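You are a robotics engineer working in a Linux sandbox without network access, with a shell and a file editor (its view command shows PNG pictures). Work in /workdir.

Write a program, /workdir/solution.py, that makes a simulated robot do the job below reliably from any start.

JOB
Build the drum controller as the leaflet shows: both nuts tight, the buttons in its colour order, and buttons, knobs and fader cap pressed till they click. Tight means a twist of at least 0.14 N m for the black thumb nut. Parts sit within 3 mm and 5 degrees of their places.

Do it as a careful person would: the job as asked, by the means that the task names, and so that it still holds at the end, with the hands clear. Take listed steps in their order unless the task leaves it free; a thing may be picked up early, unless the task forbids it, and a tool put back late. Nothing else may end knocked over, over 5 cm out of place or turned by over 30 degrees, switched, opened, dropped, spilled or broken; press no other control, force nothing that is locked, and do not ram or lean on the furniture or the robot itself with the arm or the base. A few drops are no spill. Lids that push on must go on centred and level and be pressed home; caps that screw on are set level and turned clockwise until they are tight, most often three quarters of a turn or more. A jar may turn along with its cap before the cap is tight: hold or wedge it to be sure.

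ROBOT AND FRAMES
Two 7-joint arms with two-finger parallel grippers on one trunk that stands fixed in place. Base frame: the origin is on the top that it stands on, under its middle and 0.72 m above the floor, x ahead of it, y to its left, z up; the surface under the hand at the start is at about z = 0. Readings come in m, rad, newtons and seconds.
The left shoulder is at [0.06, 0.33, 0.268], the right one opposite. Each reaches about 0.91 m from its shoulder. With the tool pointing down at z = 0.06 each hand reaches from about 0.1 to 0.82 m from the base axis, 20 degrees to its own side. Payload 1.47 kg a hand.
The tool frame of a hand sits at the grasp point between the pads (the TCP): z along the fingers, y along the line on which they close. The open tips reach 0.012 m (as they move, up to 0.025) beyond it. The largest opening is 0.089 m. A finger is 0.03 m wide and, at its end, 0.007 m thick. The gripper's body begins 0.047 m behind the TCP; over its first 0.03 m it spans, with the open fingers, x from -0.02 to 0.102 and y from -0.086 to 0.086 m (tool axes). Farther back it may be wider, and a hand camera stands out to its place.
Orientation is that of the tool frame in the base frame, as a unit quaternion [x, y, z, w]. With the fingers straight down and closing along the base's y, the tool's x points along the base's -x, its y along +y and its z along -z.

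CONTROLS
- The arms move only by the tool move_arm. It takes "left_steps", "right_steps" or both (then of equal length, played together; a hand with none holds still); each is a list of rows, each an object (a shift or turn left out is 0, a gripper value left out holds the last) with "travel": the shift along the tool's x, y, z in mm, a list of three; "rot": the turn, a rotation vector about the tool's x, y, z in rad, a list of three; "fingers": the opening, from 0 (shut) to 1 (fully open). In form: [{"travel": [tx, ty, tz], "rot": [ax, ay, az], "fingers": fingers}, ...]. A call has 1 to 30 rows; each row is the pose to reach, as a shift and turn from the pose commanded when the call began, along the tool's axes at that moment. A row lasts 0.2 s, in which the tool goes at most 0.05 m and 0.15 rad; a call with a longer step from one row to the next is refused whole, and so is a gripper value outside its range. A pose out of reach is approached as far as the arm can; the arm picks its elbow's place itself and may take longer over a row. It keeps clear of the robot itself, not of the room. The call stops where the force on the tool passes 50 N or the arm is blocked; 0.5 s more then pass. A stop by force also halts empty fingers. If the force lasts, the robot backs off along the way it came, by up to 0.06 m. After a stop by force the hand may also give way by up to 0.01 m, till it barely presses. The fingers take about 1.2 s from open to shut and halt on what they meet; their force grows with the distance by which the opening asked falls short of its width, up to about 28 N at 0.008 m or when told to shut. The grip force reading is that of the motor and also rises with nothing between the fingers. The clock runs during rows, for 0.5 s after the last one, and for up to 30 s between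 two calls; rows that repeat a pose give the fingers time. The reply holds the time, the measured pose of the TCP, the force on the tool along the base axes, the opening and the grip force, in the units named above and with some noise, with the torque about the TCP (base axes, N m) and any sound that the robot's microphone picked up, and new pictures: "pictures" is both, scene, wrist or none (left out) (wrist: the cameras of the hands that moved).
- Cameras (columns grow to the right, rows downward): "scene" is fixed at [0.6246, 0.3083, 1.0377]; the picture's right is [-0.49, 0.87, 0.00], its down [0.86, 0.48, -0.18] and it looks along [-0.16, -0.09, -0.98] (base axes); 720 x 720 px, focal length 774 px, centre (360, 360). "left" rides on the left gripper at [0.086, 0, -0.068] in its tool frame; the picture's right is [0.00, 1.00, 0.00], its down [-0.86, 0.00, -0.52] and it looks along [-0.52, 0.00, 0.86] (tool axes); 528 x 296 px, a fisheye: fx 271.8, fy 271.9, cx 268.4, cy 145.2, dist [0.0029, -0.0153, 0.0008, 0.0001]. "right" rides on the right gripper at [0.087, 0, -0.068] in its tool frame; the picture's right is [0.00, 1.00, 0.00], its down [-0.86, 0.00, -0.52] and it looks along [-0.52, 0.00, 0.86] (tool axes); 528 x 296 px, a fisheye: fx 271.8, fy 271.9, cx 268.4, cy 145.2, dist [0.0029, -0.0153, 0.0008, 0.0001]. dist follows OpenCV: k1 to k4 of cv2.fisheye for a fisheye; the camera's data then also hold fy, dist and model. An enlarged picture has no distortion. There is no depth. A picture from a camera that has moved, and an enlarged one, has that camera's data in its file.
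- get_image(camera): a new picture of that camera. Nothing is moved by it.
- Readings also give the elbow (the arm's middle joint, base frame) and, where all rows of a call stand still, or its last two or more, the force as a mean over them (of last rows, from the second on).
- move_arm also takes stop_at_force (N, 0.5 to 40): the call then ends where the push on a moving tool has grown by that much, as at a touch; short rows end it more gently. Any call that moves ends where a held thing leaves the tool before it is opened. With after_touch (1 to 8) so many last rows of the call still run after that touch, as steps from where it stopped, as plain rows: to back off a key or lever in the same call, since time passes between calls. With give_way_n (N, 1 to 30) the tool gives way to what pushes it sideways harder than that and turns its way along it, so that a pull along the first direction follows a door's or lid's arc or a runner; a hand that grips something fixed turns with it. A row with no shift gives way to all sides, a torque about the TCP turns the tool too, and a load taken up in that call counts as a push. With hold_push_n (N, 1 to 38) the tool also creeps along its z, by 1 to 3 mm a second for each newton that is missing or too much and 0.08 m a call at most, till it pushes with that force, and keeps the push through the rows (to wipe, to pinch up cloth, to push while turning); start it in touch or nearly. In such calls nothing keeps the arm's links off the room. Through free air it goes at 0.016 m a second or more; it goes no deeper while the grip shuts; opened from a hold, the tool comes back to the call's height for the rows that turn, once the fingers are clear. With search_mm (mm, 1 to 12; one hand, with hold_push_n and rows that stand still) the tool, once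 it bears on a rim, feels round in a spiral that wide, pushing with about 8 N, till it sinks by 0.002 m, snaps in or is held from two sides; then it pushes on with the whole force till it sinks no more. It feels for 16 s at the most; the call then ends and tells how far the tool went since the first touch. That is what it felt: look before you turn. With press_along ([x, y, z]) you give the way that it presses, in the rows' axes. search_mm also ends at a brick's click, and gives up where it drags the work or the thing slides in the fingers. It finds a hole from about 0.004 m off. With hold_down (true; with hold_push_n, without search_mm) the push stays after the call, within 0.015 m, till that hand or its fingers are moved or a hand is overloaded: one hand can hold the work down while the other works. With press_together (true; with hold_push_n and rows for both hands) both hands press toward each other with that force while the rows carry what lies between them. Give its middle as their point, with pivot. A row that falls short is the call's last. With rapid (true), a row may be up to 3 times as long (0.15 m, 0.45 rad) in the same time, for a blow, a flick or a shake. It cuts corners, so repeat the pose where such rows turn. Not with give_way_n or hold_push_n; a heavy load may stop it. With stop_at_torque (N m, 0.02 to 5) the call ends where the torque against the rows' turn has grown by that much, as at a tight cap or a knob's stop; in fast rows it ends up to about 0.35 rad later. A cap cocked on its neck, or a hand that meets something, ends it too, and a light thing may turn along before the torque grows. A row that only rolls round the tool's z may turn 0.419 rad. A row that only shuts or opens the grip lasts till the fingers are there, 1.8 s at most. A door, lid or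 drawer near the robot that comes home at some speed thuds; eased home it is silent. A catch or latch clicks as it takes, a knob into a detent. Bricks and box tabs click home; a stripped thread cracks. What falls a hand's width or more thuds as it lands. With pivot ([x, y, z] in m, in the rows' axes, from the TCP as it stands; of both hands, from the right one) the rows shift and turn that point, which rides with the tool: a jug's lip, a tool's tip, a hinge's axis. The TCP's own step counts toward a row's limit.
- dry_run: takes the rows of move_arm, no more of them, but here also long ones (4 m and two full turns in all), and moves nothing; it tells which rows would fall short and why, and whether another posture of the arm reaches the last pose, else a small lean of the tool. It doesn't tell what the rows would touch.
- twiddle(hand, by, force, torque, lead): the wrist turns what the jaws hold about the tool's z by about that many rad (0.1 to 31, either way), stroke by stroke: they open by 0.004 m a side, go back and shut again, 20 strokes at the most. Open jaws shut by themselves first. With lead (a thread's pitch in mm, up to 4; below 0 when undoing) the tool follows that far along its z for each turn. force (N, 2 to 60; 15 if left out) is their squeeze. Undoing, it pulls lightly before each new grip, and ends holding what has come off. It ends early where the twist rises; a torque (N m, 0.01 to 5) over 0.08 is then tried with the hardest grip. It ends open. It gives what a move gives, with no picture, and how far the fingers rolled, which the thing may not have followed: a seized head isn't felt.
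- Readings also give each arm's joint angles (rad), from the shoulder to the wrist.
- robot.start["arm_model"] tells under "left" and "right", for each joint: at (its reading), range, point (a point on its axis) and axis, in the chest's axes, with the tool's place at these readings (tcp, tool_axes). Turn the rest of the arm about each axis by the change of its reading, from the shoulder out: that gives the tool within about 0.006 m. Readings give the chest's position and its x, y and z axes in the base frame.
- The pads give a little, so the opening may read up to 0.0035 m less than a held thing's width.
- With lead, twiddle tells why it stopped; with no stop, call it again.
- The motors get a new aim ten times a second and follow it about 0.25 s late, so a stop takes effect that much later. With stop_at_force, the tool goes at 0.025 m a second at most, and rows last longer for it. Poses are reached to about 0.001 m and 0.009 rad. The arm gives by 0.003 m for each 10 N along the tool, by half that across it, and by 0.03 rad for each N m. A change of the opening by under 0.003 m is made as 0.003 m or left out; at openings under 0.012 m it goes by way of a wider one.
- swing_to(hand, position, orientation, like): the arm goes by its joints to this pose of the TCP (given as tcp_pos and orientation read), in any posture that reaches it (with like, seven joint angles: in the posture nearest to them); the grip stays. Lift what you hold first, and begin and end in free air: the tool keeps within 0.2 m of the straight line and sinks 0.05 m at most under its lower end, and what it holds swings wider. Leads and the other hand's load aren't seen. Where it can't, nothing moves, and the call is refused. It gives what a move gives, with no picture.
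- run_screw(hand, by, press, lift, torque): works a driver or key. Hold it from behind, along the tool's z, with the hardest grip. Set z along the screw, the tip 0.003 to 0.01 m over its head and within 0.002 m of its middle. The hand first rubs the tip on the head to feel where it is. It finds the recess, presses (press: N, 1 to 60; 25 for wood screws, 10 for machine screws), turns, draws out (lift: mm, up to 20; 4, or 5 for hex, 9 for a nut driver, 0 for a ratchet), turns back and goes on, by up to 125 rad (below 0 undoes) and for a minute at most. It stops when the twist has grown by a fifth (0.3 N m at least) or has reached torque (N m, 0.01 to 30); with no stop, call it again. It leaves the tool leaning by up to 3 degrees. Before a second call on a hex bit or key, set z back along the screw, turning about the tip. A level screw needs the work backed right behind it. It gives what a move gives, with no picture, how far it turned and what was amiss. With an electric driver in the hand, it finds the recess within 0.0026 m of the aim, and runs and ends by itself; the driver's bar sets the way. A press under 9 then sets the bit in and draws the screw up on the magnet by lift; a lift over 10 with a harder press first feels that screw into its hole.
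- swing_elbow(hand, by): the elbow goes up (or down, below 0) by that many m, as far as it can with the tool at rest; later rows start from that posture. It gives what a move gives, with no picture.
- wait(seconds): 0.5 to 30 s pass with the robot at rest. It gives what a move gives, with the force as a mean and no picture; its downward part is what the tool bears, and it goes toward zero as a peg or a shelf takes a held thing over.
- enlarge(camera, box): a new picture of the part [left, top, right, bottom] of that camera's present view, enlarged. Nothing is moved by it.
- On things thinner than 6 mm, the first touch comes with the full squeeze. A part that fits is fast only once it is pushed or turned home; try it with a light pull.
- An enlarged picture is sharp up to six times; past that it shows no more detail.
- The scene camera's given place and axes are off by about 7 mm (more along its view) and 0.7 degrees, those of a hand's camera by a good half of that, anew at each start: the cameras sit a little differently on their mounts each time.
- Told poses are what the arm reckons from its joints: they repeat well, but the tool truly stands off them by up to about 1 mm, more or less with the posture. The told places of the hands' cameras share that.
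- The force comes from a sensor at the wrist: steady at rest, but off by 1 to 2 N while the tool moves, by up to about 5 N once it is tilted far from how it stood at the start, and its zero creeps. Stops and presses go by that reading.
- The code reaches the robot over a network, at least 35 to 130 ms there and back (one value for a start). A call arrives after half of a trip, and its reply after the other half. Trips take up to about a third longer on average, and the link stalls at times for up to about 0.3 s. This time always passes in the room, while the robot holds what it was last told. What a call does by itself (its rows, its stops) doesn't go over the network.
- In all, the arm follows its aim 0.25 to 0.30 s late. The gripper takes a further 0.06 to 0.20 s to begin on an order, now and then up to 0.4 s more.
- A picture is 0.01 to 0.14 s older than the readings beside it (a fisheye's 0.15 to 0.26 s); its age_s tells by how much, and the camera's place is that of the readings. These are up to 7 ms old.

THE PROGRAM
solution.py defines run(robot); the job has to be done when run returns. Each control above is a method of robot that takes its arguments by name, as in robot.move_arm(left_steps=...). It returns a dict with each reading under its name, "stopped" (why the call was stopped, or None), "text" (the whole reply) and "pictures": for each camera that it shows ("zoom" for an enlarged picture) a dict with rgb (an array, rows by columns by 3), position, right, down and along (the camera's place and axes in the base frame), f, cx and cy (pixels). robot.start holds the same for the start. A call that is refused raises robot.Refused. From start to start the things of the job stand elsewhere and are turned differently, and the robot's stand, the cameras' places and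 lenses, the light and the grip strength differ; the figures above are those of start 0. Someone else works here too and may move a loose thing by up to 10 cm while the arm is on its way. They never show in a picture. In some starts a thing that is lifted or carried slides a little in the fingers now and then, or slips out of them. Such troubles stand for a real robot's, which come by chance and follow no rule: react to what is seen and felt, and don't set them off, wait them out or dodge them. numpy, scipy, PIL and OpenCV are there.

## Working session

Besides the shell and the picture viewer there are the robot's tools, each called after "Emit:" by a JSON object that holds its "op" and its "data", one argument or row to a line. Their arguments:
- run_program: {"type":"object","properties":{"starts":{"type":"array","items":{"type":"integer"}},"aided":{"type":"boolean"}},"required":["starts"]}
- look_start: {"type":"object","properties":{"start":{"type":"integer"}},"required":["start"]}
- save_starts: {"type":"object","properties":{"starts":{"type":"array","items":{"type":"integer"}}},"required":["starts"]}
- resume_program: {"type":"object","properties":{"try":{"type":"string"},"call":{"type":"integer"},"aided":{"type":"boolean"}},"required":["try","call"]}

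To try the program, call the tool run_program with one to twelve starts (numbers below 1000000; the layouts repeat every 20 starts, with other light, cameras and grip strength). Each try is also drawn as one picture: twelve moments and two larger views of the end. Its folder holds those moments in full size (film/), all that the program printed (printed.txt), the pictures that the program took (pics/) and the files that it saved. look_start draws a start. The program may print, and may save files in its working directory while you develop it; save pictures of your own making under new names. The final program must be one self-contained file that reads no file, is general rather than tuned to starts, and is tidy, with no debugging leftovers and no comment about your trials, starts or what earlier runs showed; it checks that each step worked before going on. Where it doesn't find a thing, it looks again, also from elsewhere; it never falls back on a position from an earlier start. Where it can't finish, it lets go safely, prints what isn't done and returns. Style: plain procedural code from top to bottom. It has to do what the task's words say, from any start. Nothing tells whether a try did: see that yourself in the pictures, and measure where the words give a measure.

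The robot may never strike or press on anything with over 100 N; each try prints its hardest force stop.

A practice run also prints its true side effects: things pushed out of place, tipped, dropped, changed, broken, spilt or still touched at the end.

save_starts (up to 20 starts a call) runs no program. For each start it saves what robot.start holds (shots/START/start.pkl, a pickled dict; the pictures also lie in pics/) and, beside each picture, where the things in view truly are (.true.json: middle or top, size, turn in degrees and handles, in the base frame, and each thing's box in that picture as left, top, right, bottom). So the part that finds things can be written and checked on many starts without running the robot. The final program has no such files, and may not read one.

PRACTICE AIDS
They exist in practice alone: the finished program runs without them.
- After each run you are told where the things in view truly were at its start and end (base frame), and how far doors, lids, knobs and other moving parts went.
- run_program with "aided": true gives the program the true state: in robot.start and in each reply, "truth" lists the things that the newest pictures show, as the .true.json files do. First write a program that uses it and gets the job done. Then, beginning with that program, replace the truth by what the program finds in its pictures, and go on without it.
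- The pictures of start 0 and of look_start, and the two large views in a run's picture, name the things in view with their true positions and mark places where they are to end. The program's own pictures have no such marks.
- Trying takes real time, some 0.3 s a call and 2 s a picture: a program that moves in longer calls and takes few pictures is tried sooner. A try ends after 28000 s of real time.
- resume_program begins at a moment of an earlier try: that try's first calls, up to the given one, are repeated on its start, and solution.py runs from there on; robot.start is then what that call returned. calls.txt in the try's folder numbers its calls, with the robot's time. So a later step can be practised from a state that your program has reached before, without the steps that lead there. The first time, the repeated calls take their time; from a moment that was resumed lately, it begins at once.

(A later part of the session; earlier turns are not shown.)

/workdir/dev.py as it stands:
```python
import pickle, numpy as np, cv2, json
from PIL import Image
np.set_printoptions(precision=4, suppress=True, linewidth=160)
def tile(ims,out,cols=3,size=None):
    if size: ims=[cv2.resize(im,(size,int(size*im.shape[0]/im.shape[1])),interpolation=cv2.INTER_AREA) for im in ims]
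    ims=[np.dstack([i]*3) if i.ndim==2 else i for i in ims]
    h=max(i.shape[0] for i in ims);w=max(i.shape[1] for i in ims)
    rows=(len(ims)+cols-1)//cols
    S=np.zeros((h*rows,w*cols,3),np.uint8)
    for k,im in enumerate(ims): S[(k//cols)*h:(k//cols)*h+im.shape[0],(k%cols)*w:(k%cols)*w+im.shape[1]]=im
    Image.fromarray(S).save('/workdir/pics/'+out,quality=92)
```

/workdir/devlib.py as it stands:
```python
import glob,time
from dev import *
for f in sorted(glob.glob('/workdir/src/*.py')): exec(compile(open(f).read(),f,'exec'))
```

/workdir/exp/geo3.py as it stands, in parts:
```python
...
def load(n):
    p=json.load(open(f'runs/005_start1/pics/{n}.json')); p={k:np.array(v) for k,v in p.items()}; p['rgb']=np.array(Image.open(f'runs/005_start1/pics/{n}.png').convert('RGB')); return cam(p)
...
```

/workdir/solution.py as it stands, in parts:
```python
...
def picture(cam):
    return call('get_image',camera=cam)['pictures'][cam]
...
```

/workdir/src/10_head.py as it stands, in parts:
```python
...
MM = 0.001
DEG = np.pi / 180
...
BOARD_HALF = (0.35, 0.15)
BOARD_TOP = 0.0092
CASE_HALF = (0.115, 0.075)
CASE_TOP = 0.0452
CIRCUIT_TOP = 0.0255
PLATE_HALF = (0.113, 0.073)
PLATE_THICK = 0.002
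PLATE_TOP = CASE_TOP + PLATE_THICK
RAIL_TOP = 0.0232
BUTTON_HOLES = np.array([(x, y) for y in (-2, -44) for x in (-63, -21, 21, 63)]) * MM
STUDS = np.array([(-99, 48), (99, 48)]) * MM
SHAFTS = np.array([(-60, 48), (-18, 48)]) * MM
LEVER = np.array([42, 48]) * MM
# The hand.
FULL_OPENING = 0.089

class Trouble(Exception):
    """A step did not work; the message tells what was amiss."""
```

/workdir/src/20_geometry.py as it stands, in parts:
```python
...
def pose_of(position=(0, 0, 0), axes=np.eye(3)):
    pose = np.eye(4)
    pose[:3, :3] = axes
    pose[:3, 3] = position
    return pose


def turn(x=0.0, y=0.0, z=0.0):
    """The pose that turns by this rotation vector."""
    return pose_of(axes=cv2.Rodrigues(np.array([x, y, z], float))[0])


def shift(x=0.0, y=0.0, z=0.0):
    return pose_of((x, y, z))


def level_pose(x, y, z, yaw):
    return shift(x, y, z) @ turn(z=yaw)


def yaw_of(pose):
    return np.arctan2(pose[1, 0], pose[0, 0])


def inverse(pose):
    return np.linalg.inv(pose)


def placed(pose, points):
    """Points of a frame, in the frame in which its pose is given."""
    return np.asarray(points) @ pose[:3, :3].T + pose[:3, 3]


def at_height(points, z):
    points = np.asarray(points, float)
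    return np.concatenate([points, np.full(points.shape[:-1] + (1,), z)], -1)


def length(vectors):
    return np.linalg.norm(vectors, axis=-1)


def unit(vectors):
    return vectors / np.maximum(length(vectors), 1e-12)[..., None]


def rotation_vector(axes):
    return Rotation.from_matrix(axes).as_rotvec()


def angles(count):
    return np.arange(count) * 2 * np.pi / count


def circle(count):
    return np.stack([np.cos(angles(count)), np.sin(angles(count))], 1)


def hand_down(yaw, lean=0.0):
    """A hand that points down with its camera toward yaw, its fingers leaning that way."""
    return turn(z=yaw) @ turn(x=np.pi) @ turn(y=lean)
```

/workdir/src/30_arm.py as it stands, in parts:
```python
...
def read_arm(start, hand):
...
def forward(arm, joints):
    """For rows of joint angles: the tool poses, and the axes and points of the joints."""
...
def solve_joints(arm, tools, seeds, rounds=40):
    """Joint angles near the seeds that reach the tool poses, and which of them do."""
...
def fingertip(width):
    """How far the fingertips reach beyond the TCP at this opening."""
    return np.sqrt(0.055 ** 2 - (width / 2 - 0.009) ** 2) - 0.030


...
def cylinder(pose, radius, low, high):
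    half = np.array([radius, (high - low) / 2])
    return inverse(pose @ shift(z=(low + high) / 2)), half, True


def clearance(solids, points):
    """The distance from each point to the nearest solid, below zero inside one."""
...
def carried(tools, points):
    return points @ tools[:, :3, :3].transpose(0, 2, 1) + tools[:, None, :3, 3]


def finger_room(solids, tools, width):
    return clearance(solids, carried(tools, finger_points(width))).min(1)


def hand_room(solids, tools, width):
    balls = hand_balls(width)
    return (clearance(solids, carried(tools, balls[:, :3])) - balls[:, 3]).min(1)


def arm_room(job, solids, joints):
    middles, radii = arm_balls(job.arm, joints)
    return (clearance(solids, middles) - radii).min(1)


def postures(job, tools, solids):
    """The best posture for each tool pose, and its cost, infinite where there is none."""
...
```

```bash
cd /workdir; cat > src/35_world.py <<'E'
def room_solids(job):
    """The table, the space behind the robot, the robot's trunk and the arm's own column."""
    column = shift(*job.arm.point[0, :2])
    return [box(np.eye(4), (-2, -2, -1), (2, 2, 0)),
            box(np.eye(4), (-2, -2, 0), (-0.2, 2, 2)),
            cylinder(np.eye(4), 0.07, 0, 1),
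            cylinder(column, 0.065, 0, 0.02),
            cylinder(column, 0.052, 0, 0.16),
            cylinder(column, 0.068, 0.16, 0.34)]


def plate_solids(plate):
    solids = [box(plate, (*np.negative(PLATE_HALF), -PLATE_THICK), (*PLATE_HALF, 0))]
    return solids + [box(plate, (x - 0.0045, -0.059, 0), (x + 0.0045, 0.013, 0.029))
                     for x in (-HANDLE_X, HANDLE_X)]


def obstacles(job, without=None):
    """Everything known to stand in the hand's way, but for one part."""
    solids = room_solids(job)
    if job.board is not None:
        solids.append(box(job.board, (*np.negative(BOARD_HALF), -BOARD_TOP), (*BOARD_HALF, 0)))
        solids += [box(job.board, (x - 0.007, -0.05, 0), (x + 0.007, 0.096, RAIL_TOP - BOARD_TOP))
                   for x in RAILS_X]
    if job.leaflet is not None:
        solids.append(box(job.leaflet @ turn(x=-LEAFLET_LEAN), (-0.45, 0, 0), (0.35, 0.3, 0.335)))
    if job.case is not None:
        solids.append(box(job.case, (*np.negative(CASE_HALF), -0.04), (*CASE_HALF, 0)))
        solids += [cylinder(job.case @ shift(*pin), 0.005, 0, 0.015)
                   for pin in (*STUDS, *SHAFTS, LEVER)]
    if job.plate is not None:
        solids += plate_solids(job.plate)
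    for part in job.parts + job.fitted:
        if part is not without:
            solids += part_solids(part)
    return solids


E
cat > src/40_motion.py <<'E'
# ---------------------------------------------------------------- moving the hand

def command(job, name, **arguments):
    job.reading = getattr(job.robot, name)(**arguments)
    return job.reading


def tool_pose(job):
    axes = Rotation.from_quat(job.reading["left_orientation"]).as_matrix()
    return pose_of(job.reading["left_tcp_pos"], axes)


def joint_angles(job):
    return np.array(job.reading["left_joint angles"])


def opening(job):
    return job.reading["left_width"]


def rest(job, seconds=0.5):
    return command(job, "wait", seconds=seconds)


def set_fingers(job, width):
    share = float(np.clip(width / FULL_OPENING, 0, 1))
    return command(job, "move_arm", left_steps=[{"fingers": share}])


def rows_toward(start, goal, pace):
    step = inverse(start) @ goal
    travel, twist = step[:3, 3], rotation_vector(step[:3, :3])
    count = int(np.clip(np.ceil(max(length(travel) / pace, length(twist) / 0.1)), 1, 30))
    return [{"travel": (travel / MM * share).tolist(), "rot": (twist * share).tolist()}
            for share in np.arange(1, count + 1) / count]


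def glide(job, goal, pace=0.02, touch=None):
    """Moves the tool straight to a pose. Tells whether a force stopped it on the way."""
    if length(job.aim[:3, 3] - tool_pose(job)[:3, 3]) > 4 * MM:
        job.aim = tool_pose(job)
    guard = {} if touch is None else {"stop_at_force": touch}
    reply = command(job, "move_arm", left_steps=rows_toward(job.aim, goal, pace), **guard)
    job.aim = tool_pose(job) if reply["stopped"] else goal
    return bool(reply["stopped"])


def swing(job, joints, goal):
    quaternion = Rotation.from_matrix(goal[:3, :3]).as_quat()
    reply = command(job, "swing_to", hand="left", position=goal[:3, 3].tolist(),
                    orientation=quaternion.tolist(), like=joints.tolist())
    job.aim = tool_pose(job) if reply["stopped"] else goal
    if reply["stopped"]:
        raise Trouble("the arm was stopped on its way")


def way_is_clear(job, solids, start, end, load):
    joints = start + np.linspace(0, 1, 40)[:, None] * (end - start)
    tools = forward(job.arm, joints)[0]
    room = np.minimum.reduce([finger_room(solids, tools, opening(job)),
                              hand_room(solids, tools, opening(job)),
                              arm_room(job, solids, joints),
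                              clearance(solids, carried(tools, load)).min(1)])
    ramp = np.minimum(room[0] + np.linspace(-3, 60, 40) * MM, room[-1] + np.linspace(60, -3, 40) * MM)
    return np.all(room > np.minimum(ramp, 0.015))


def raised(job, joints, height):
    """A posture near the given one with the tool that much higher."""
    tool = shift(z=height) @ forward(job.arm, joints[None])[0]
    return solve_joints(job.arm, tool, joints[None], rounds=10)[0][0]


def travel(job, goal, joints=None, load=np.zeros((1, 3))):
    """Swings the tool to a pose in free air, over what stands between. The load is points in
    the tool frame."""
    solids = obstacles(job)
    if joints is None:
        (joints,), (cost,) = postures(job, goal[None], solids)
        if not np.isfinite(cost):
            raise Trouble("a pose is out of reach")
    now = joint_angles(job)
    middle = (now + joints) / 2
    ways = [[now, joints]]
    for height in (0.03, 0.06, 0.1, 0.15, 0.22):
        first, last = raised(job, now, height), raised(job, joints, height)
        ways += [[now, raised(job, middle, height), joints], [now, first, joints],
                 [now, last, joints], [now, first, last, joints]]
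    for way in ways:
        if all(way_is_clear(job, solids, a, b, load) for a, b in zip(way, way[1:])):
            break
    else:
        raise Trouble("no clear way leads to a pose")
    stops = []
    for a, b in zip(way, way[1:]):
        pieces = int(np.ceil(np.abs(b - a)[:6].max() / 1.2 + 1e-6))
        stops += [a + (b - a) * (i + 1) / pieces for i in range(pieces)]
    try:
        for stop in stops[:-1]:
            swing(job, stop, forward(job.arm, stop[None])[0][0])
        swing(job, joints, goal)
    except job.robot.Refused as refusal:
        raise Trouble(f"the arm refused a pose ({refusal})") from None


def park_right_arm(job):
    """Lifts the right hand over the leaflet and turns that arm away from the work."""
    start = job.robot.start
    arm = read_arm(start, "right")
    tool = shift(z=max(0.42 - arm.tool[2, 3], 0)) @ arm.tool
    command(job, "move_arm", right_steps=rows_toward(arm.tool, tool, 0.03))
    joints = np.array(job.reading["right_joint angles"])
    joints[0] -= (yaw_of(shift(*-arm.point[0]) @ pose_of(axes=np.diag(np.ones(3)))) + 0.9) * arm.axis[0, 2]
    tool = forward(arm, joints[None])[0][0]
    command(job, "swing_to", hand="right", position=tool[:3, 3].tolist(),
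            orientation=Rotation.from_matrix(tool[:3, :3]).as_quat().tolist(), like=joints.tolist())


E
python3 - <<'E'
import re
p='/workdir/src/40_motion.py'; s=open(p).read()
s=s.replace("    joints[0] -= (yaw_of(shift(*-arm.point[0]) @ pose_of(axes=np.diag(np.ones(3)))) + 0.9) * arm.axis[0, 2]\n","    reach = tool[:3, 3] - arm.point[0]\n    joints[0] -= (np.arctan2(reach[1], reach[0]) + 0.2) * arm.axis[0, 2]\n")
open(p,'w').write(s)
p='/workdir/src/10_head.py'; s=open(p).read()
s=s.replace("RAIL_TOP = 0.0232\n","HANDLE_X = 0.099\nRAIL_TOP = 0.0232\nRAILS_X = (-0.278, -0.158)\nLEAFLET_LEAN = 36 * DEG\n")
open(p,'w').write(s)
E
cat > src/50_camera.py <<'E'
# ---------------------------------------------------------------- pictures

def camera_pose(picture):
    axes = np.transpose([picture["right"], picture["down"], picture["along"]])
    return pose_of(picture["position"], Rotation.from_matrix(axes).as_matrix())


def view_of(picture, correction):
    """An undistorted picture with its camera's pose, as told and as corrected."""
    told = camera_pose(picture)
    return SimpleNamespace(told=told, pose=told @ correction, focal=picture["f"],
                           centre=np.array([picture["cx"], picture["cy"]]) - 0.5,
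                           rgb=np.asarray(picture["rgb"], np.float32))


def project(view, points):
    local = (np.asarray(points) - view.pose[:3, 3]) @ view.pose[:3, :3]
    return view.centre + view.focal * local[..., :2] / np.maximum(local[..., 2:], 1e-3)


def on_plane(view, pixels, z):
    """Where the rays through these pixels meet the level z."""
    rays = at_height((pixels - view.centre) / view.focal, 1) @ view.pose[:3, :3].T
    return view.pose[:3, 3] + rays * ((z - view.pose[2, 3]) / np.minimum(rays[..., 2:], -1e-3))


def pixels_per_metre(view, point):
    return view.focal / placed(inverse(view.pose), point)[2]


def sample(image, pixels, outside=np.nan):
    pixels = np.clip(pixels, -1e4, 1e4).astype(np.float32)
    return cv2.remap(image, pixels[..., 0], pixels[..., 1], cv2.INTER_LINEAR,
                     borderMode=cv2.BORDER_CONSTANT, borderValue=(outside,) * 4)


def grid_on(pose, half, step):
    """Points of a grid on the plane z = 0 of a pose; rows run along y, columns along x."""
    x, y = (np.arange(-round(h / step), round(h / step) + 1) * step for h in half)
    return placed(pose, at_height(np.stack(np.meshgrid(x, y), -1), 0))


def flattened(view, image, grid):
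    """The image as it lies on a grid, not-a-number where it does not reach."""
    middle = grid[grid.shape[0] // 2, grid.shape[1] // 2]
    spacing = length(grid[0, 1] - grid[0, 0]) * pixels_per_metre(view, middle)
    if 1.5 < spacing < 20:
        image = cv2.GaussianBlur(image, (0, 0), 0.4 * spacing)
    return sample(image, project(view, grid))


def enlarged(job, camera, pixel, half, correction):
    rows, columns = np.shape(job.robot.start["pictures"][camera]["rgb"])[:2]
    half = int(np.clip(half, 44, rows // 2))
    u, v = (int(np.clip(p, half, size - half)) for p, size in zip(pixel, (columns, rows)))
    reply = job.robot.enlarge(camera=camera, box=[u - half, v - half, u + half, v + half])
    return view_of(reply["pictures"]["zoom"], correction)


def hand_view(job, point, radius):
    """An enlarged picture from the hand's camera of that much around a point."""
    lens, tool = job.robot.start["pictures"]["left"], tool_pose(job)
    local = placed(inverse(tool @ job.mount @ job.correction), point)
    off_axis = np.arctan2(length(local[:2]), local[2])
    pixel = np.array([lens["cx"], lens["cy"]]) + lens["f"] * off_axis * unit(local[:2])
    half = lens["f"] * np.arctan(radius / length(local))
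    view = enlarged(job, "left", pixel, half, job.correction)
    view.hidden = finger_mask(view, tool, opening(job))
    return view


def finger_mask(view, tool, width):
    mask = np.zeros(view.rgb.shape[:2], np.uint8)
    tip = fingertip(width)
    for side in (-1, 1):
        finger = [(x, side * (width / 2 + y), z) for x in (-0.0168, 0.0168)
                  for y, z in ((-0.0008, tip + 0.001), (0.009, tip + 0.001), (0.013, tip - 0.04),
                               (-0.0008, tip - 0.04))]
        knuckle = [(x, side * (width / 2 + y), z) for x in (-0.017, 0.017)
                   for y, z in ((-0.001, tip - 0.036), (0.018, tip - 0.036), (0.05, -0.05), (-0.02, -0.05))]
        for corners in (finger, knuckle):
            fill_hull(mask, project(view, placed(tool, corners)))
    return mask > 0


def fill_hull(mask, pixels):
    hull = cv2.convexHull(np.clip(pixels, -3e4, 3e4).astype(np.float32))
    cv2.fillConvexPoly(mask, np.round(hull * 16).astype(np.int32), 1, shift=4)


def scene_view(job):
    view = view_of(job.robot.get_image(camera="scene")["pictures"]["scene"], np.eye(4))
    view.hidden = np.zeros(view.rgb.shape[:2], bool)
    return view


def looking_poses(job, point, distance, yaws, leans):
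    """Tool poses from which the hand's camera sees a point, a little above its axis."""
    ahead = placed(job.mount, unit(np.array([0, -0.1, 1])) * distance)
    return np.array([shift(*point) @ hand_down(yaw, lean) @ shift(*-ahead)
                     for yaw in yaws for lean in leans])


def go_to_best(job, tools, penalties=0.0):
    """Travels to the handiest of these tool poses and comes to rest there."""
    solids = obstacles(job)
    joints, costs = postures(job, tools, solids)
    costs = costs + penalties + 0.05 * length(joints - joint_angles(job))
    room = np.minimum(finger_room(solids, tools, opening(job)), hand_room(solids, tools, opening(job)))
    costs[room < 0.015] = np.inf
    for i in np.argsort(costs)[:4]:
        if np.isfinite(costs[i]):
            try:
                travel(job, tools[i], joints[i])
            except Trouble:
                continue
            rest(job)
            return
    raise Trouble("no pose to look from is in reach")


def look_down_at(job, point, distance, yaws=angles(24)):
    """Brings the hand's camera over a point, as straight above it as the arm allows."""
    leans = np.radians([25, 10, 40, -5, -20, -35])
    tools = looking_poses(job, point, distance, yaws, leans)
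    go_to_best(job, tools, np.tile(2 * (leans - 25 * DEG) ** 2, len(yaws)))


def find_edges(image, pixels, normals, reach):
    """Searches along each normal for the strongest edge, a rising one in a plain image and
    any in a coloured one. Gives the offsets in pixels and the edges' strengths."""
    steps = np.arange(-np.ceil(reach) - 2, np.ceil(reach) + 2.1, 0.5)
    profiles = sample(image, pixels[:, None] + steps[:, None] * normals[:, None])
    slopes = ndimage.gaussian_filter1d(profiles, 1.6, axis=1, order=1, truncate=2.5)[:, 3:-3] * 2
    slopes = np.nan_to_num(length(slopes) if slopes.ndim == 3 else slopes)
    steps = steps[3:-3]
    peaks = (slopes[:, 1:-1] >= slopes[:, :-2]) & (slopes[:, 1:-1] > slopes[:, 2:])
    merit = slopes[:, 1:-1] * peaks * np.exp(-0.5 * (steps[1:-1] / reach) ** 2)
    rows, best = np.arange(len(pixels)), merit.argmax(1) + 1
    before, peak, after = (slopes[rows, best + i] for i in (-1, 0, 1))
    fraction = 0.5 * (after - before) / np.maximum(2 * peak - before - after, 1e-9)
    return steps[best] + 0.5 * np.clip(fraction, -1, 1), peak * (merit.max(1) > 0)


def nudged(pose, change):
    """The pose shifted and turned about its own origin by six numbers along the base axes."""
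    return pose_of(pose[:3, 3] + change[:3], turn(*change[3:])[:3, :3] @ pose[:3, :3])


def fit_outline(pose, sights, outline, reaches, leeway):
    """Moves a pose until its outline lies on edges in the pictures. A sight is a view and its
    image, the leeway tells how free each of the six motions is. Gives the pose and the share of
    the outline in view that has an edge on it."""
    for reach in reaches:
        slopes, gaps, weights = [], [], []
        for view, image in sights:
            points, normals = outline(view, pose)
            pixels = project(view, points)
            seen = sample((~view.hidden).astype(np.float32), pixels[:, None], 0)[:, 0] > 0.99
            if seen.sum() < 5:
                continue
            points, normals, pixels = points[seen], normals[seen], pixels[seen]
            scale = pixels_per_metre(view, pose[:3, 3])
            offsets, strengths = find_edges(image, pixels, normals, max(reach * scale, 1.5))
            local = placed(inverse(pose), points)
            moved = [project(view, placed(nudged(pose, 1e-4 * e), local)) for e in np.eye(6)]
            slopes.append(np.einsum("kni,ni->nk", moved - pixels, normals) / 1e-4 / scale)
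            gaps.append(offsets / scale)
            weights.append(np.clip(strengths / EDGE_STRENGTH, 0, 1) ** 2)
        if not gaps:
            return pose, 0.0
        slopes, gaps, weights = np.vstack(slopes) * leeway, np.hstack(gaps), np.hstack(weights)
        change = np.zeros(6)
        for spread in np.array([1, 0.5, 0.3, 0.2]) * reach:
            trust = weights / (1 + ((gaps - slopes @ change) / spread) ** 2) ** 2 / MM ** 2
            change = np.linalg.solve((slopes.T * trust) @ slopes + np.eye(6), (slopes.T * trust) @ gaps)
        pose = nudged(pose, change * leeway)
    return pose, np.mean(weights * (np.abs(gaps - slopes @ change) < 0.5 * reach))


E
sed -i 's/^FULL_OPENING = 0.089/FULL_OPENING = 0.089\n\n# Fitting outlines: a clear edge in levels per pixel, and the leeway of a thing that stands level.\nEDGE_STRENGTH = 4.0\nLEVEL = np.array([0.01, 0.01, 0, 0, 0, 0.2])/' src/10_head.py
cat > src/60_assembly.py <<'E'
# ---------------------------------------------------------------- finding the large things

def blueness(view):
    return 100 * np.log((view.rgb[..., 2] + 8) / (view.rgb[..., 0] + 8))


def rectangle_edge(half, step):
    """Points on a rectangle's sides and their inward normals."""
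    points, normals = [], []
    for axis in (0, 1):
        along = np.arange(-half[1 - axis] + step, half[1 - axis] - step / 2, step)
        for side in (-1, 1):
            points += [np.roll((side * half[axis], a), axis) for a in along]
            normals += [np.roll((-side, 0), axis)] * len(along)
    return np.array(points), np.array(normals, float)


def flat_outline(points, normals):
    """The outline of a flat figure, in the form that fit_outline asks for."""
    along = normals[:, ::-1] * [1, -1]

    def outline(view, pose):
        spots, ahead, inside = (project(view, placed(pose, at_height(points + 1e-4 * step, 0)))
                                for step in (0, along, normals))
        across = unit(ahead - spots)[:, ::-1] * [1, -1]
        across *= np.sign(np.sum(across * (inside - spots), 1))[:, None]
        return placed(pose, at_height(points, 0)), across
    return outline


def find_board(view):
    """The rough pose of the blue work board, its y axis toward the leaflet, or None."""
    step = 4 * MM
    grid = grid_on(shift(0.55, 0.2, BOARD_TOP), (0.6, 0.5), step)
    blue = np.nan_to_num(flattened(view, blueness(view), grid), nan=-99) > 12
    blue = ndimage.binary_opening(ndimage.binary_closing(blue, iterations=1))
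    labels, count = ndimage.label(blue)
    if count == 0:
        return None
    largest = labels == np.argmax(np.bincount(labels[blue]))
    middle, sides, angle = cv2.minAreaRect(grid[largest][:, :2].astype(np.float32))
    if abs(max(sides) - 2 * BOARD_HALF[0]) > 0.08 or abs(min(sides) - 2 * BOARD_HALF[1]) > 0.06:
        return None
    yaw = angle * DEG + (sides[0] < sides[1]) * np.pi / 2
    return level_pose(*middle, BOARD_TOP, yaw + np.pi * (np.cos(yaw) > 0))


def ring_response(view, grid):
    """How much the circuit board looks like a contact ring around each point of a grid."""
    step = length(grid[0, 1] - grid[0, 0])
    radii = length(grid_on(np.eye(4), (0.01, 0.01), step))
    template = np.clip((0.85 * MM - np.abs(radii - 6.35 * MM)) / step + 0.5, 0, 1)
    template += np.clip((2 * MM - radii) / step + 0.5, 0, 1)
    yellow = np.nan_to_num(flattened(view, view.rgb[..., 0] - 0.6 * view.rgb[..., 2], grid))
    yellow += (np.indices(yellow.shape).sum(0) % 2).astype(np.float32) * 4
    match = cv2.matchTemplate(yellow, template.astype(np.float32), cv2.TM_CCOEFF_NORMED)
    return np.pad(match, len(template) // 2)


def find_rings(view, around, half):
    """The middles of the contact rings in view within so much of a point."""
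    grid = grid_on(shift(*around[:2], CIRCUIT_TOP), (half, half), 0.4 * MM)
    match = ring_response(view, grid)
    rings = []
    for row, column in np.argwhere((match == ndimage.maximum_filter(match, 31)) & (match > 0.6)):
        ring = grid[row, column].copy()
        for axis, (a, b, c) in enumerate((match[row, column - 1:column + 2], match[row - 1:row + 2, column])):
            ring[axis] += 0.4 * MM * 0.5 * (c - a) / max(2 * b - a - c, 1e-6)
        rings.append(ring)
    return np.reshape(rings, (-1, 3))


def greenness_at(view, points):
    rgb = sample(view.rgb, project(view, points)[:, None])[:, 0] + 8
    return np.nansum(np.log(rgb[:, 1] / rgb[:, 0]) > 0.03)


def find_case(view, around, half=0.16):
    """The pose of the open case from its contact rings, and the rings that belong to it."""
    rings = find_rings(view, around, half)
    circuit = at_height([(x, y) for x in np.linspace(-0.07, 0.07, 8) for y in (0.017, 0.025)],
                        CIRCUIT_TOP - CASE_TOP)
    best, most = (None, [], []), 5
    for a in rings:
        for b in rings[np.abs(length(rings - a) - 0.042) < 2.5 * MM]:
            for hole in BUTTON_HOLES:
                case = level_pose(*a[:2], CASE_TOP, np.arctan2(*(b - a)[1::-1])) @ shift(*-hole)
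                gaps = length(placed(case, at_height(BUTTON_HOLES, 0))[:, None, :2] - rings[:, :2])
                found = gaps.min(1) < 5 * MM
                if found.sum() >= 5:
                    merit = found.sum() + greenness_at(view, placed(case, circuit)) / 8
                    if merit > most:
                        best, most = (case, np.flatnonzero(found), rings[gaps.argmin(1)[found]]), merit
    case, numbers, rings = best
    if case is not None:
        model, seen = BUTTON_HOLES[numbers] @ [1, 1j], rings[:, :2] @ [1, 1j]
        yaw = np.angle(np.vdot(model - model.mean(), seen - seen.mean()))
        middle = seen.mean() - np.exp(1j * yaw) * model.mean()
        case = level_pose(middle.real, middle.imag, CASE_TOP, yaw)
    return case, numbers, rings


def solve_calibration(sightings, case):
    """The camera's true place on its mount and the case's pose, from rings seen in several
    views, and how far the rings are then off in each view."""
    def poses(x):
        return shift(*x[:3]) @ turn(*x[3:6]), nudged(case, np.array([*x[6:9], 0, 0, x[9]]))

    def gaps(x):
        correction, pose = poses(x)
        rings = placed(pose, at_height(BUTTON_HOLES, CIRCUIT_TOP - CASE_TOP))
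        for view, _, _ in sightings:
            view.pose = view.told @ correction
        return [(project(view, rings[numbers]) - pixels) / pixels_per_metre(view, pose[:3, 3])
                for view, numbers, pixels in sightings]

    def residuals(x):
        views = [np.vstack([(gap - gap.mean(0)) / (0.06 * MM), gap.mean(0) / (0.2 * MM)]) for gap in gaps(x)]
        return np.hstack([np.vstack(views).ravel(), x[:3] / 0.004, x[3:6] / 0.007, x[8] / (0.5 * MM)])

    x = least_squares(residuals, np.zeros(10), x_scale=MM, loss="soft_l1").x
    return (*poses(x), np.array([length(gap).mean() for gap in gaps(x)]))


def calibrate_camera(job):
    """Looks at the case's contact rings from all round to learn how the camera sits."""
    middle = placed(job.case, (0, -0.023, CIRCUIT_TOP - CASE_TOP))
    outward = np.arctan2(*(middle - job.arm.point[0])[1::-1])
    sightings = []
    for yaw, lean, distance in ((-130, 0, 0.2), (-65, 0, 0.2), (0, 0, 0.2), (0, 28, 0.22),
                                (65, 0, 0.2), (130, 0, 0.2), (90, 0, 0.3)):
        go_to_best(job, looking_poses(job, middle, distance, [outward + yaw * DEG], [lean * DEG]))
        view = hand_view(job, middle, 0.085)
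        case, numbers, rings = find_case(view, middle, 0.1)
        if case is None or length(case[:3, 3] - job.case[:3, 3]) > 0.02:
            continue
        sightings.append((view, numbers, project(view, rings)))
    if len(sightings) < 5:
        raise Trouble("the contact rings were seen too seldom")
    correction, case, gaps = solve_calibration(sightings, job.case)
    if gaps.max() > 1.2 * MM:
        raise Trouble("the views of the contact rings disagree")
    job.correction, job.case = correction, level_pose(*case[:2, 3], CASE_TOP, yaw_of(case))


def plate_edge(open_holes=range(8), small_holes=(), rim=True):
    """Points on the edges of the plate's face and normals that point onto the face."""
    pieces = [rectangle_edge(PLATE_HALF, 5 * MM)] * rim
    pieces += [(BUTTON_HOLES[i] + 0.0121 * circle(28), circle(28)) for i in open_holes]
    pieces += [(middle + radius * circle(14), circle(14)) for middle, radius in small_holes]
    return np.vstack([p[0] for p in pieces]), np.vstack([p[1] for p in pieces])


def search_plate(view, around, half, yaws, edge):
    """The level pose near a point at which the plate's edges best match the picture."""
    step = 1.5 * MM
    grid = grid_on(shift(*around), (half + 0.14, half + 0.14), step)
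    red = flattened(view, np.where(view.hidden, np.nan, np.log(view.rgb[..., 0] + 10)), grid)
    slopes = np.nan_to_num(np.dstack([ndimage.gaussian_filter(red, 1.0, order=order, truncate=2)
                                      for order in ((0, 1), (1, 0))]))
    slopes = (slopes / (length(slopes)[..., None] + 0.03)).astype(np.float32)
    size, most, best = round(0.14 / step), -np.inf, None
    for yaw in yaws:
        points, normals = (vectors @ turn(z=yaw)[:2, :2].T for vectors in edge)
        kernel = np.zeros((2 * size + 1, 2 * size + 1, 2), np.float32)
        np.add.at(kernel, tuple(np.round(points / step).astype(int).T[::-1] + size), normals)
        _, merit, _, (column, row) = cv2.minMaxLoc(cv2.matchTemplate(slopes, kernel, cv2.TM_CCORR))
        if merit > most:
            most, best = merit, level_pose(*grid[row + size, column + size], yaw)
    return best


def fit_plate(views, plate, edge, leeway=LEVEL, reaches=(3 * MM, 2 * MM, MM, 0.7 * MM)):
    sights = [(view, view.rgb[..., 0]) for view in views]
    return fit_outline(plate, sights, flat_outline(*edge), reaches, leeway)


E
cat > src/70_parts.py <<'E'
def part_solids(part):
    return [cylinder(part.pose, 0.015, 0, 0.031)]


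E
cat > src/90_run.py <<'E'
def new_job(robot):
    job = SimpleNamespace(robot=robot, reading=robot.start, arm=read_arm(robot.start, "left"),
                          correction=np.eye(4), board=None, leaflet=None, case=None, plate=None,
                          parts=[], fitted=[])
    job.aim = tool_pose(job)
    job.mount = inverse(job.aim) @ camera_pose(robot.start["pictures"]["left"])
    return job
E
cat > build.sh <<'E'
#!/bin/bash
cd /workdir; cat src/*.py "$@" > solution.py; python3 -m py_compile solution.py
E
chmod +x build.sh
python3 - <<'E'
from devlib import *
for n in range(20):
    s=pickle.load(open(f'/workdir/shots/{n}/start.pkl','rb'))
    v=view_of(s['pictures']['scene'],np.eye(4))
    T={t['name']:t for t in json.load(open(f'shots/{n}/pics/000_scene.true.json'))['things']}
    b=find_board(v); pl=level_pose(*T['face plate']['centre'],T['face plate']['yaw']*DEG)
    print(n, None if b is None else ((inverse(pl)@b)[:2,3].round(3), round(yaw_of(inverse(pl)@b)/DEG,1)),end=' | ')
E
```

```text
0 (array([ 0.217, -0.032]), np.float64(-0.3)) | 1 (array([ 0.217, -0.013]), np.float64(1.0)) | 2 (array([ 0.223, -0.021]), np.float64(-0.5)) | 3 (array([ 0.232, -0.019]), np.float64(-0.2)) | 4 (array([ 0.218, -0.038]), np.float64(-1.0)) | 5 (array([ 0.224, -0.019]), np.float64(0.0)) | 6 (array([ 0.222, -0.032]), np.float64(0.5)) | 7 (array([ 0.205, -0.026]), np.float64(0.4)) | 8 (array([ 0.232, -0.022]), np.float64(-0.1)) | 9 (array([ 0.22 , -0.027]), np.float64(0.3)) | 10 (array([ 0.211, -0.024]), np.float64(-1.2)) | 11 (array([ 0.225, -0.026]), np.float64(-0.3)) | 12 (array([ 0.224, -0.026]), np.float64(-0.3)) | 13 (array([ 0.22 , -0.017]), np.float64(-0.2)) | 14 (array([ 0.215, -0.025]), np.float64(-0.2)) | 15 (array([ 0.225, -0.027]), np.float64(-0.8)) | 16 (array([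 0.223, -0.056]), np.float64(-0.2)) | 17 (array([ 0.227, -0.031]), np.float64(1.0)) | 18 (array([ 0.218, -0.025]), np.float64(-0.6)) | 19 (array([ 0.221, -0.021]), np.float64(0.1)) | 
```

```bash
cd /workdir; cat > exp/collect.py <<'E'


import pickle, time
def pack(v,tag,**k):
    return dict(told=v.told,pose=v.pose,focal=v.focal,centre=v.centre,rgb=v.rgb.astype(np.uint8),hidden=np.packbits(getattr(v,'hidden',np.zeros(v.rgb.shape[:2],bool))),tag=tag,**k)
def run(robot):
    np.set_printoptions(precision=4,suppress=True,linewidth=150)
    t0=time.time()
    job=new_job(robot); D=[]; T=robot.start['truth']
    park_right_arm(job); set_fingers(job,0.0)
    v=scene_view(job); D.append(pack(v,'scene'))
    job.board=find_board(v); job.leaflet=job.board@shift(0,0.165,-BOARD_TOP)
    L=[t for t in T if t['name']=='leaflet'][0]; Lp=level_pose(*L['centre'][:2],0,L['yaw']*DEG)
    D.append(pack(enlarged(job,'scene',project(v,placed(Lp,(0.13,-0.06,0.05))),70,np.eye(4)),'leaflet'))
    look_down_at(job,job.board[:3,3],0.33)
    v=hand_view(job,job.board[:3,3],0.17); D.append(pack(v,'first'))
    job.case,n,_=find_case(v,job.board[:3,3]); print('case',job.case[:3,3],yaw_of(job.case)/DEG,n)
    orig=solve_calibration
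    def spy(s,c):
        r=orig(s,c); print('calib',r[0][:3,3]*1000,rotation_vector(r[0][:3,:3])*1000,'case',r[1][:3,3],yaw_of(r[1])/DEG,'gaps',r[2]*1000,[len(x[1]) for x in s])
        for v,n,p in s: D.append(pack(v,'calib',numbers=n,pixels=p))
        return r
    globals()['solve_calibration']=spy
    calibrate_camera(job)
    print('time',time.time()-t0)
    for x in (-0.27,-0.07,0.13,0.31):
        P=placed(job.board,(x,-0.02,0))
        look_down_at(job,P,0.33)
        D.append(pack(hand_view(job,P,0.2),'wide'))
        for y in(-0.09,0.09): D.append(pack(hand_view(job,placed(job.board,(x,y-0.02,0)),0.135),'survey'))
    pl=[t for t in T if t['name']=='face plate'][0]
    P=np.array([*pl['centre'][:2],0.025]); look_down_at(job,P,0.24); D.append(pack(hand_view(job,P,0.12),'plate'))
    board=[t for t in job.reading['truth'] if 'board' in t['name']]
    set_fingers(job,0.04)
    seen=set()
    for i,t in enumerate(T):
        if t['size'][0]>0.05: continue
        odd=t['tilt']>5 or t['foot_top_z'][0]<0.005
        if not odd and t['name'] in seen: continue
        seen.add(t['name'])
        P=np.array(t['centre'])
        try:
            look_down_at(job,P,0.17)
            D.append(pack(hand_view(job,P,0.035),'close',thing=i,tool=tool_pose(job)))
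            if t['tilt']>5 or 'cap' in t['name']:
                y=yaw_of(tool_pose(job))
                go_to_best(job,looking_poses(job,P,0.17,y+np.radians([50,70,90,-50,-70,-90]),np.radians([-15,0,-30])))
                D.append(pack(hand_view(job,P,0.035),'close',thing=i,tool=tool_pose(job)))
        except Trouble as e: print('trouble',t['name'],t['centre'],e)
    pickle.dump(dict(views=D,truth=T,board=board,correction=job.correction,case=job.case,mount=job.mount),open('data.pkl','wb'))
    print('time',time.time()-t0)
E
./build.sh exp/collect.py
```

```text
(no output)
```

Emit:
{"op": "run_program", "data": {
  "starts": [16],
  "aided": true
}}

```text
start 16: the program crashed; ended at 24 s after 18 calls; force stops 0; side effects: none; picture: runs/008_start16/film.png
truly, at the start (base frame, m): controller case middle [0.455, 0.227, 0.035], turned -176.0 degrees; face plate middle [0.716, 0.245, 0.038], turned -176.0 degrees; black thumb nut middle [0.29, 0.407, 0.011], turned -177.0 degrees; black thumb nut middle [0.141, 0.182, 0.011], turned 102.0 degrees; red drum button middle [0.228, 0.288, 0.024], turned 152.0 degrees; red drum button middle [0.765, 0.405, 0.024], turned -71.0 degrees; yellow drum button middle [0.166, 0.401, 0.014], turned 12.0 degrees; white drum button middle [0.377, 0.425, 0.014], turned -6.0 degrees; blue drum button middle [0.551, 0.425, 0.014], turned 148.0 degrees; green drum button middle [0.316, 0.352, 0.024], turned -176.0 degrees; green drum button middle [0.494, 0.397, 0.024], turned -82.0 degrees; white drum button middle [0.224, 0.337, 0.024], turned 101.0 degrees; orange encoder knob middle [0.565, 0.371, 0.018], turned -88.0 degrees; orange encoder knob middle [0.185, 0.242, 0.018], turned -19.0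 degrees; fader cap middle [0.361, 0.081, 0.007], turned 138.0 degrees; leaflet middle [0.521, -0.093, 0.133], turned -157.0 degrees
truly, at the end (base frame, m): controller case middle [0.455, 0.227, 0.035], turned -176.0 degrees; face plate middle [0.716, 0.245, 0.038], turned -176.0 degrees; black thumb nut middle [0.29, 0.407, 0.011], turned -177.0 degrees; black thumb nut middle [0.141, 0.182, 0.011], turned 102.0 degrees; red drum button middle [0.228, 0.288, 0.024], turned 152.0 degrees; red drum button middle [0.765, 0.405, 0.024], turned -71.0 degrees; yellow drum button middle [0.166, 0.401, 0.014], turned 12.0 degrees; white drum button middle [0.377, 0.425, 0.014], turned -6.0 degrees; blue drum button middle [0.551, 0.425, 0.014], turned 148.0 degrees; green drum button middle [0.316, 0.352, 0.024], turned -176.0 degrees; green drum button middle [0.494, 0.397, 0.024], turned -82.0 degrees; white drum button middle [0.224, 0.337, 0.024], turned 101.0 degrees; orange encoder knob middle [0.565, 0.371, 0.018], turned -88.0 degrees; orange encoder knob middle [0.185, 0.242, 0.018], turned -19.0 degrees; fader cap middle [0.361, 0.081, 0.007], turned 138.0 degrees; blue work board middle [0.498, 0.255, 0.012], turned -176.0 degrees
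case [0.4531 0.2218 0.0452] -175.78278790487303 [0 1 2 3 4 5 6]
Traceback (most recent call last):
  File "solution.py", line 811, in run
    calibrate_camera(job)
    ~~~~~~~~~~~~~~~~^^^^^
  File "solution.py", line 731, in calibrate_camera
    go_to_best(job, looking_poses(job, middle, distance, [outward + yaw * DEG], [lean * DEG]))
    ~~~~~~~~~~^^^^^^^^^^^^^^^^^^^^^^^^^^^^^^^^^^^^^^^^^^^^^^^^^^^^^^^^^^^^^^^^^^^^^^^^^^^^^^^^
  File "solution.py", line 538, in go_to_best
    raise Trouble("no pose to look from is in reach")
<run_path>.Trouble: no pose to look from is in reach
```

```bash
cd /workdir; cat runs/008*/printed.txt | cut -c1-300
```

```text
case [0.4531 0.2218 0.0452] -175.78278790487303 [0 1 2 3 4 5 6]
Traceback (most recent call last):
  File "solution.py", line 811, in run
    calibrate_camera(job)
    ~~~~~~~~~~~~~~~~^^^^^
  File "solution.py", line 731, in calibrate_camera
    go_to_best(job, looking_poses(job, middle, distance, [outward + yaw * DEG], [lean * DEG]))
    ~~~~~~~~~~^^^^^^^^^^^^^^^^^^^^^^^^^^^^^^^^^^^^^^^^^^^^^^^^^^^^^^^^^^^^^^^^^^^^^^^^^^^^^^^^
  File "solution.py", line 538, in go_to_best
    raise Trouble("no pose to look from is in reach")
<run_path>.Trouble: no pose to look from is in reach
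```

```bash
cd /workdir; python3 - <<'E'
p='/workdir/src/60_assembly.py'; s=open(p).read()
old=s[s.index("    for yaw, lean, distance in ((-130"):s.index("        view = hand_view(job, middle, 0.085)")]
new='''    for yaw, lean, distance in ((-130, 0, 0.2), (-65, 0, 0.2), (0, 0, 0.2), (0, -20, 0.22),
                                (65, 0, 0.2), (130, 0, 0.2), (90, 0, 0.3)):
        try:
            go_to_best(job, looking_poses(job, middle, distance, [outward + yaw * DEG], [lean * DEG]))
        except Trouble:
            continue
'''
s=s.replace(old,new); open(p,'w').write(s)
E
./build.sh exp/collect.py
```

```text
(no output)
```

Emit:
{"op": "run_program", "data": {
  "starts": [16],
  "aided": true
}}

```text
start 16: the program ran to its end; ended at 116 s after 103 calls; force stops 0; side effects: none; picture: runs/009_start16/film.png
truly, at the start (base frame, m): controller case middle [0.455, 0.227, 0.035], turned -176.0 degrees; face plate middle [0.716, 0.245, 0.038], turned -176.0 degrees; black thumb nut middle [0.29, 0.407, 0.011], turned -177.0 degrees; black thumb nut middle [0.141, 0.182, 0.011], turned 102.0 degrees; red drum button middle [0.228, 0.288, 0.024], turned 152.0 degrees; red drum button middle [0.765, 0.405, 0.024], turned -71.0 degrees; yellow drum button middle [0.166, 0.401, 0.014], turned 12.0 degrees; white drum button middle [0.377, 0.425, 0.014], turned -6.0 degrees; blue drum button middle [0.551, 0.425, 0.014], turned 148.0 degrees; green drum button middle [0.316, 0.352, 0.024], turned -176.0 degrees; green drum button middle [0.494, 0.397, 0.024], turned -82.0 degrees; white drum button middle [0.224, 0.337, 0.024], turned 101.0 degrees; orange encoder knob middle [0.565, 0.371, 0.018], turned -88.0 degrees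; orange encoder knob middle [0.185, 0.242, 0.018], turned -19.0 degrees; fader cap middle [0.361, 0.081, 0.007], turned 138.0 degrees; leaflet middle [0.521, -0.093, 0.133], turned -157.0 degrees
truly, at the end (base frame, m): controller case middle [0.455, 0.227, 0.035], turned -176.0 degrees; face plate middle [0.716, 0.245, 0.038], turned -176.0 degrees; black thumb nut middle [0.29, 0.407, 0.011], turned -177.0 degrees; black thumb nut middle [0.141, 0.182, 0.011], turned 102.0 degrees; red drum button middle [0.228, 0.288, 0.024], turned 152.0 degrees; red drum button middle [0.765, 0.405, 0.024], turned -71.0 degrees; yellow drum button middle [0.166, 0.401, 0.014], turned 12.0 degrees; white drum button middle [0.377, 0.425, 0.014], turned -6.0 degrees; blue drum button middle [0.551, 0.425, 0.014], turned 148.0 degrees; green drum button middle [0.316, 0.352, 0.024], turned -176.0 degrees; green drum button middle [0.494, 0.397, 0.024], turned -82.0 degrees; white drum button middle [0.224, 0.337, 0.024], turned 101.0 degrees; orange encoder knob middle [0.565, 0.371, 0.018], turned -88.0 degrees; orange encoder knob middle [0.185, 0.242, 0.018], turned -19.0 degrees; fader cap middle [0.361, 0.081, 0.007], turned 138.0 degrees; blue work board middle [0.498, 0.255, 0.012], turned -176.0 degrees
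case [0.4531 0.2218 0.0452] -175.78183931272426 [0 1 2 3 4 5 6]
calib [-3.662  -1.7788  5.6397] [ 1.8756 -1.598   6.99  ] case [0.4547 0.2272 0.045 ] -176.20067413047119 gaps [0.1935 0.1558 0.1231 0.2772 0.2202 0.0636 0.2469] [8, 8, 8, 8, 8, 8, 8]
time 51.654619216918945
trouble fader cap [0.361, 0.081, 0.007] no pose to look from is in reach
time 162.4255886077881
```

```bash
cd /workdir; python3 - <<'E'
from dev import *
import glob
D=pickle.load(open(glob.glob('runs/009*/data.pkl')[0],'rb'))
V=D['views']
tile([v['rgb'] for v in V if v['tag'] in('wide',)]+[v['rgb'] for v in V if v['tag'] in('survey',)][4:8],'a.jpg',4,400)
tile([v['rgb'] for v in V if v['tag'] in('close',)],'b.jpg',6,264)
E
```

```text
(no output)
```

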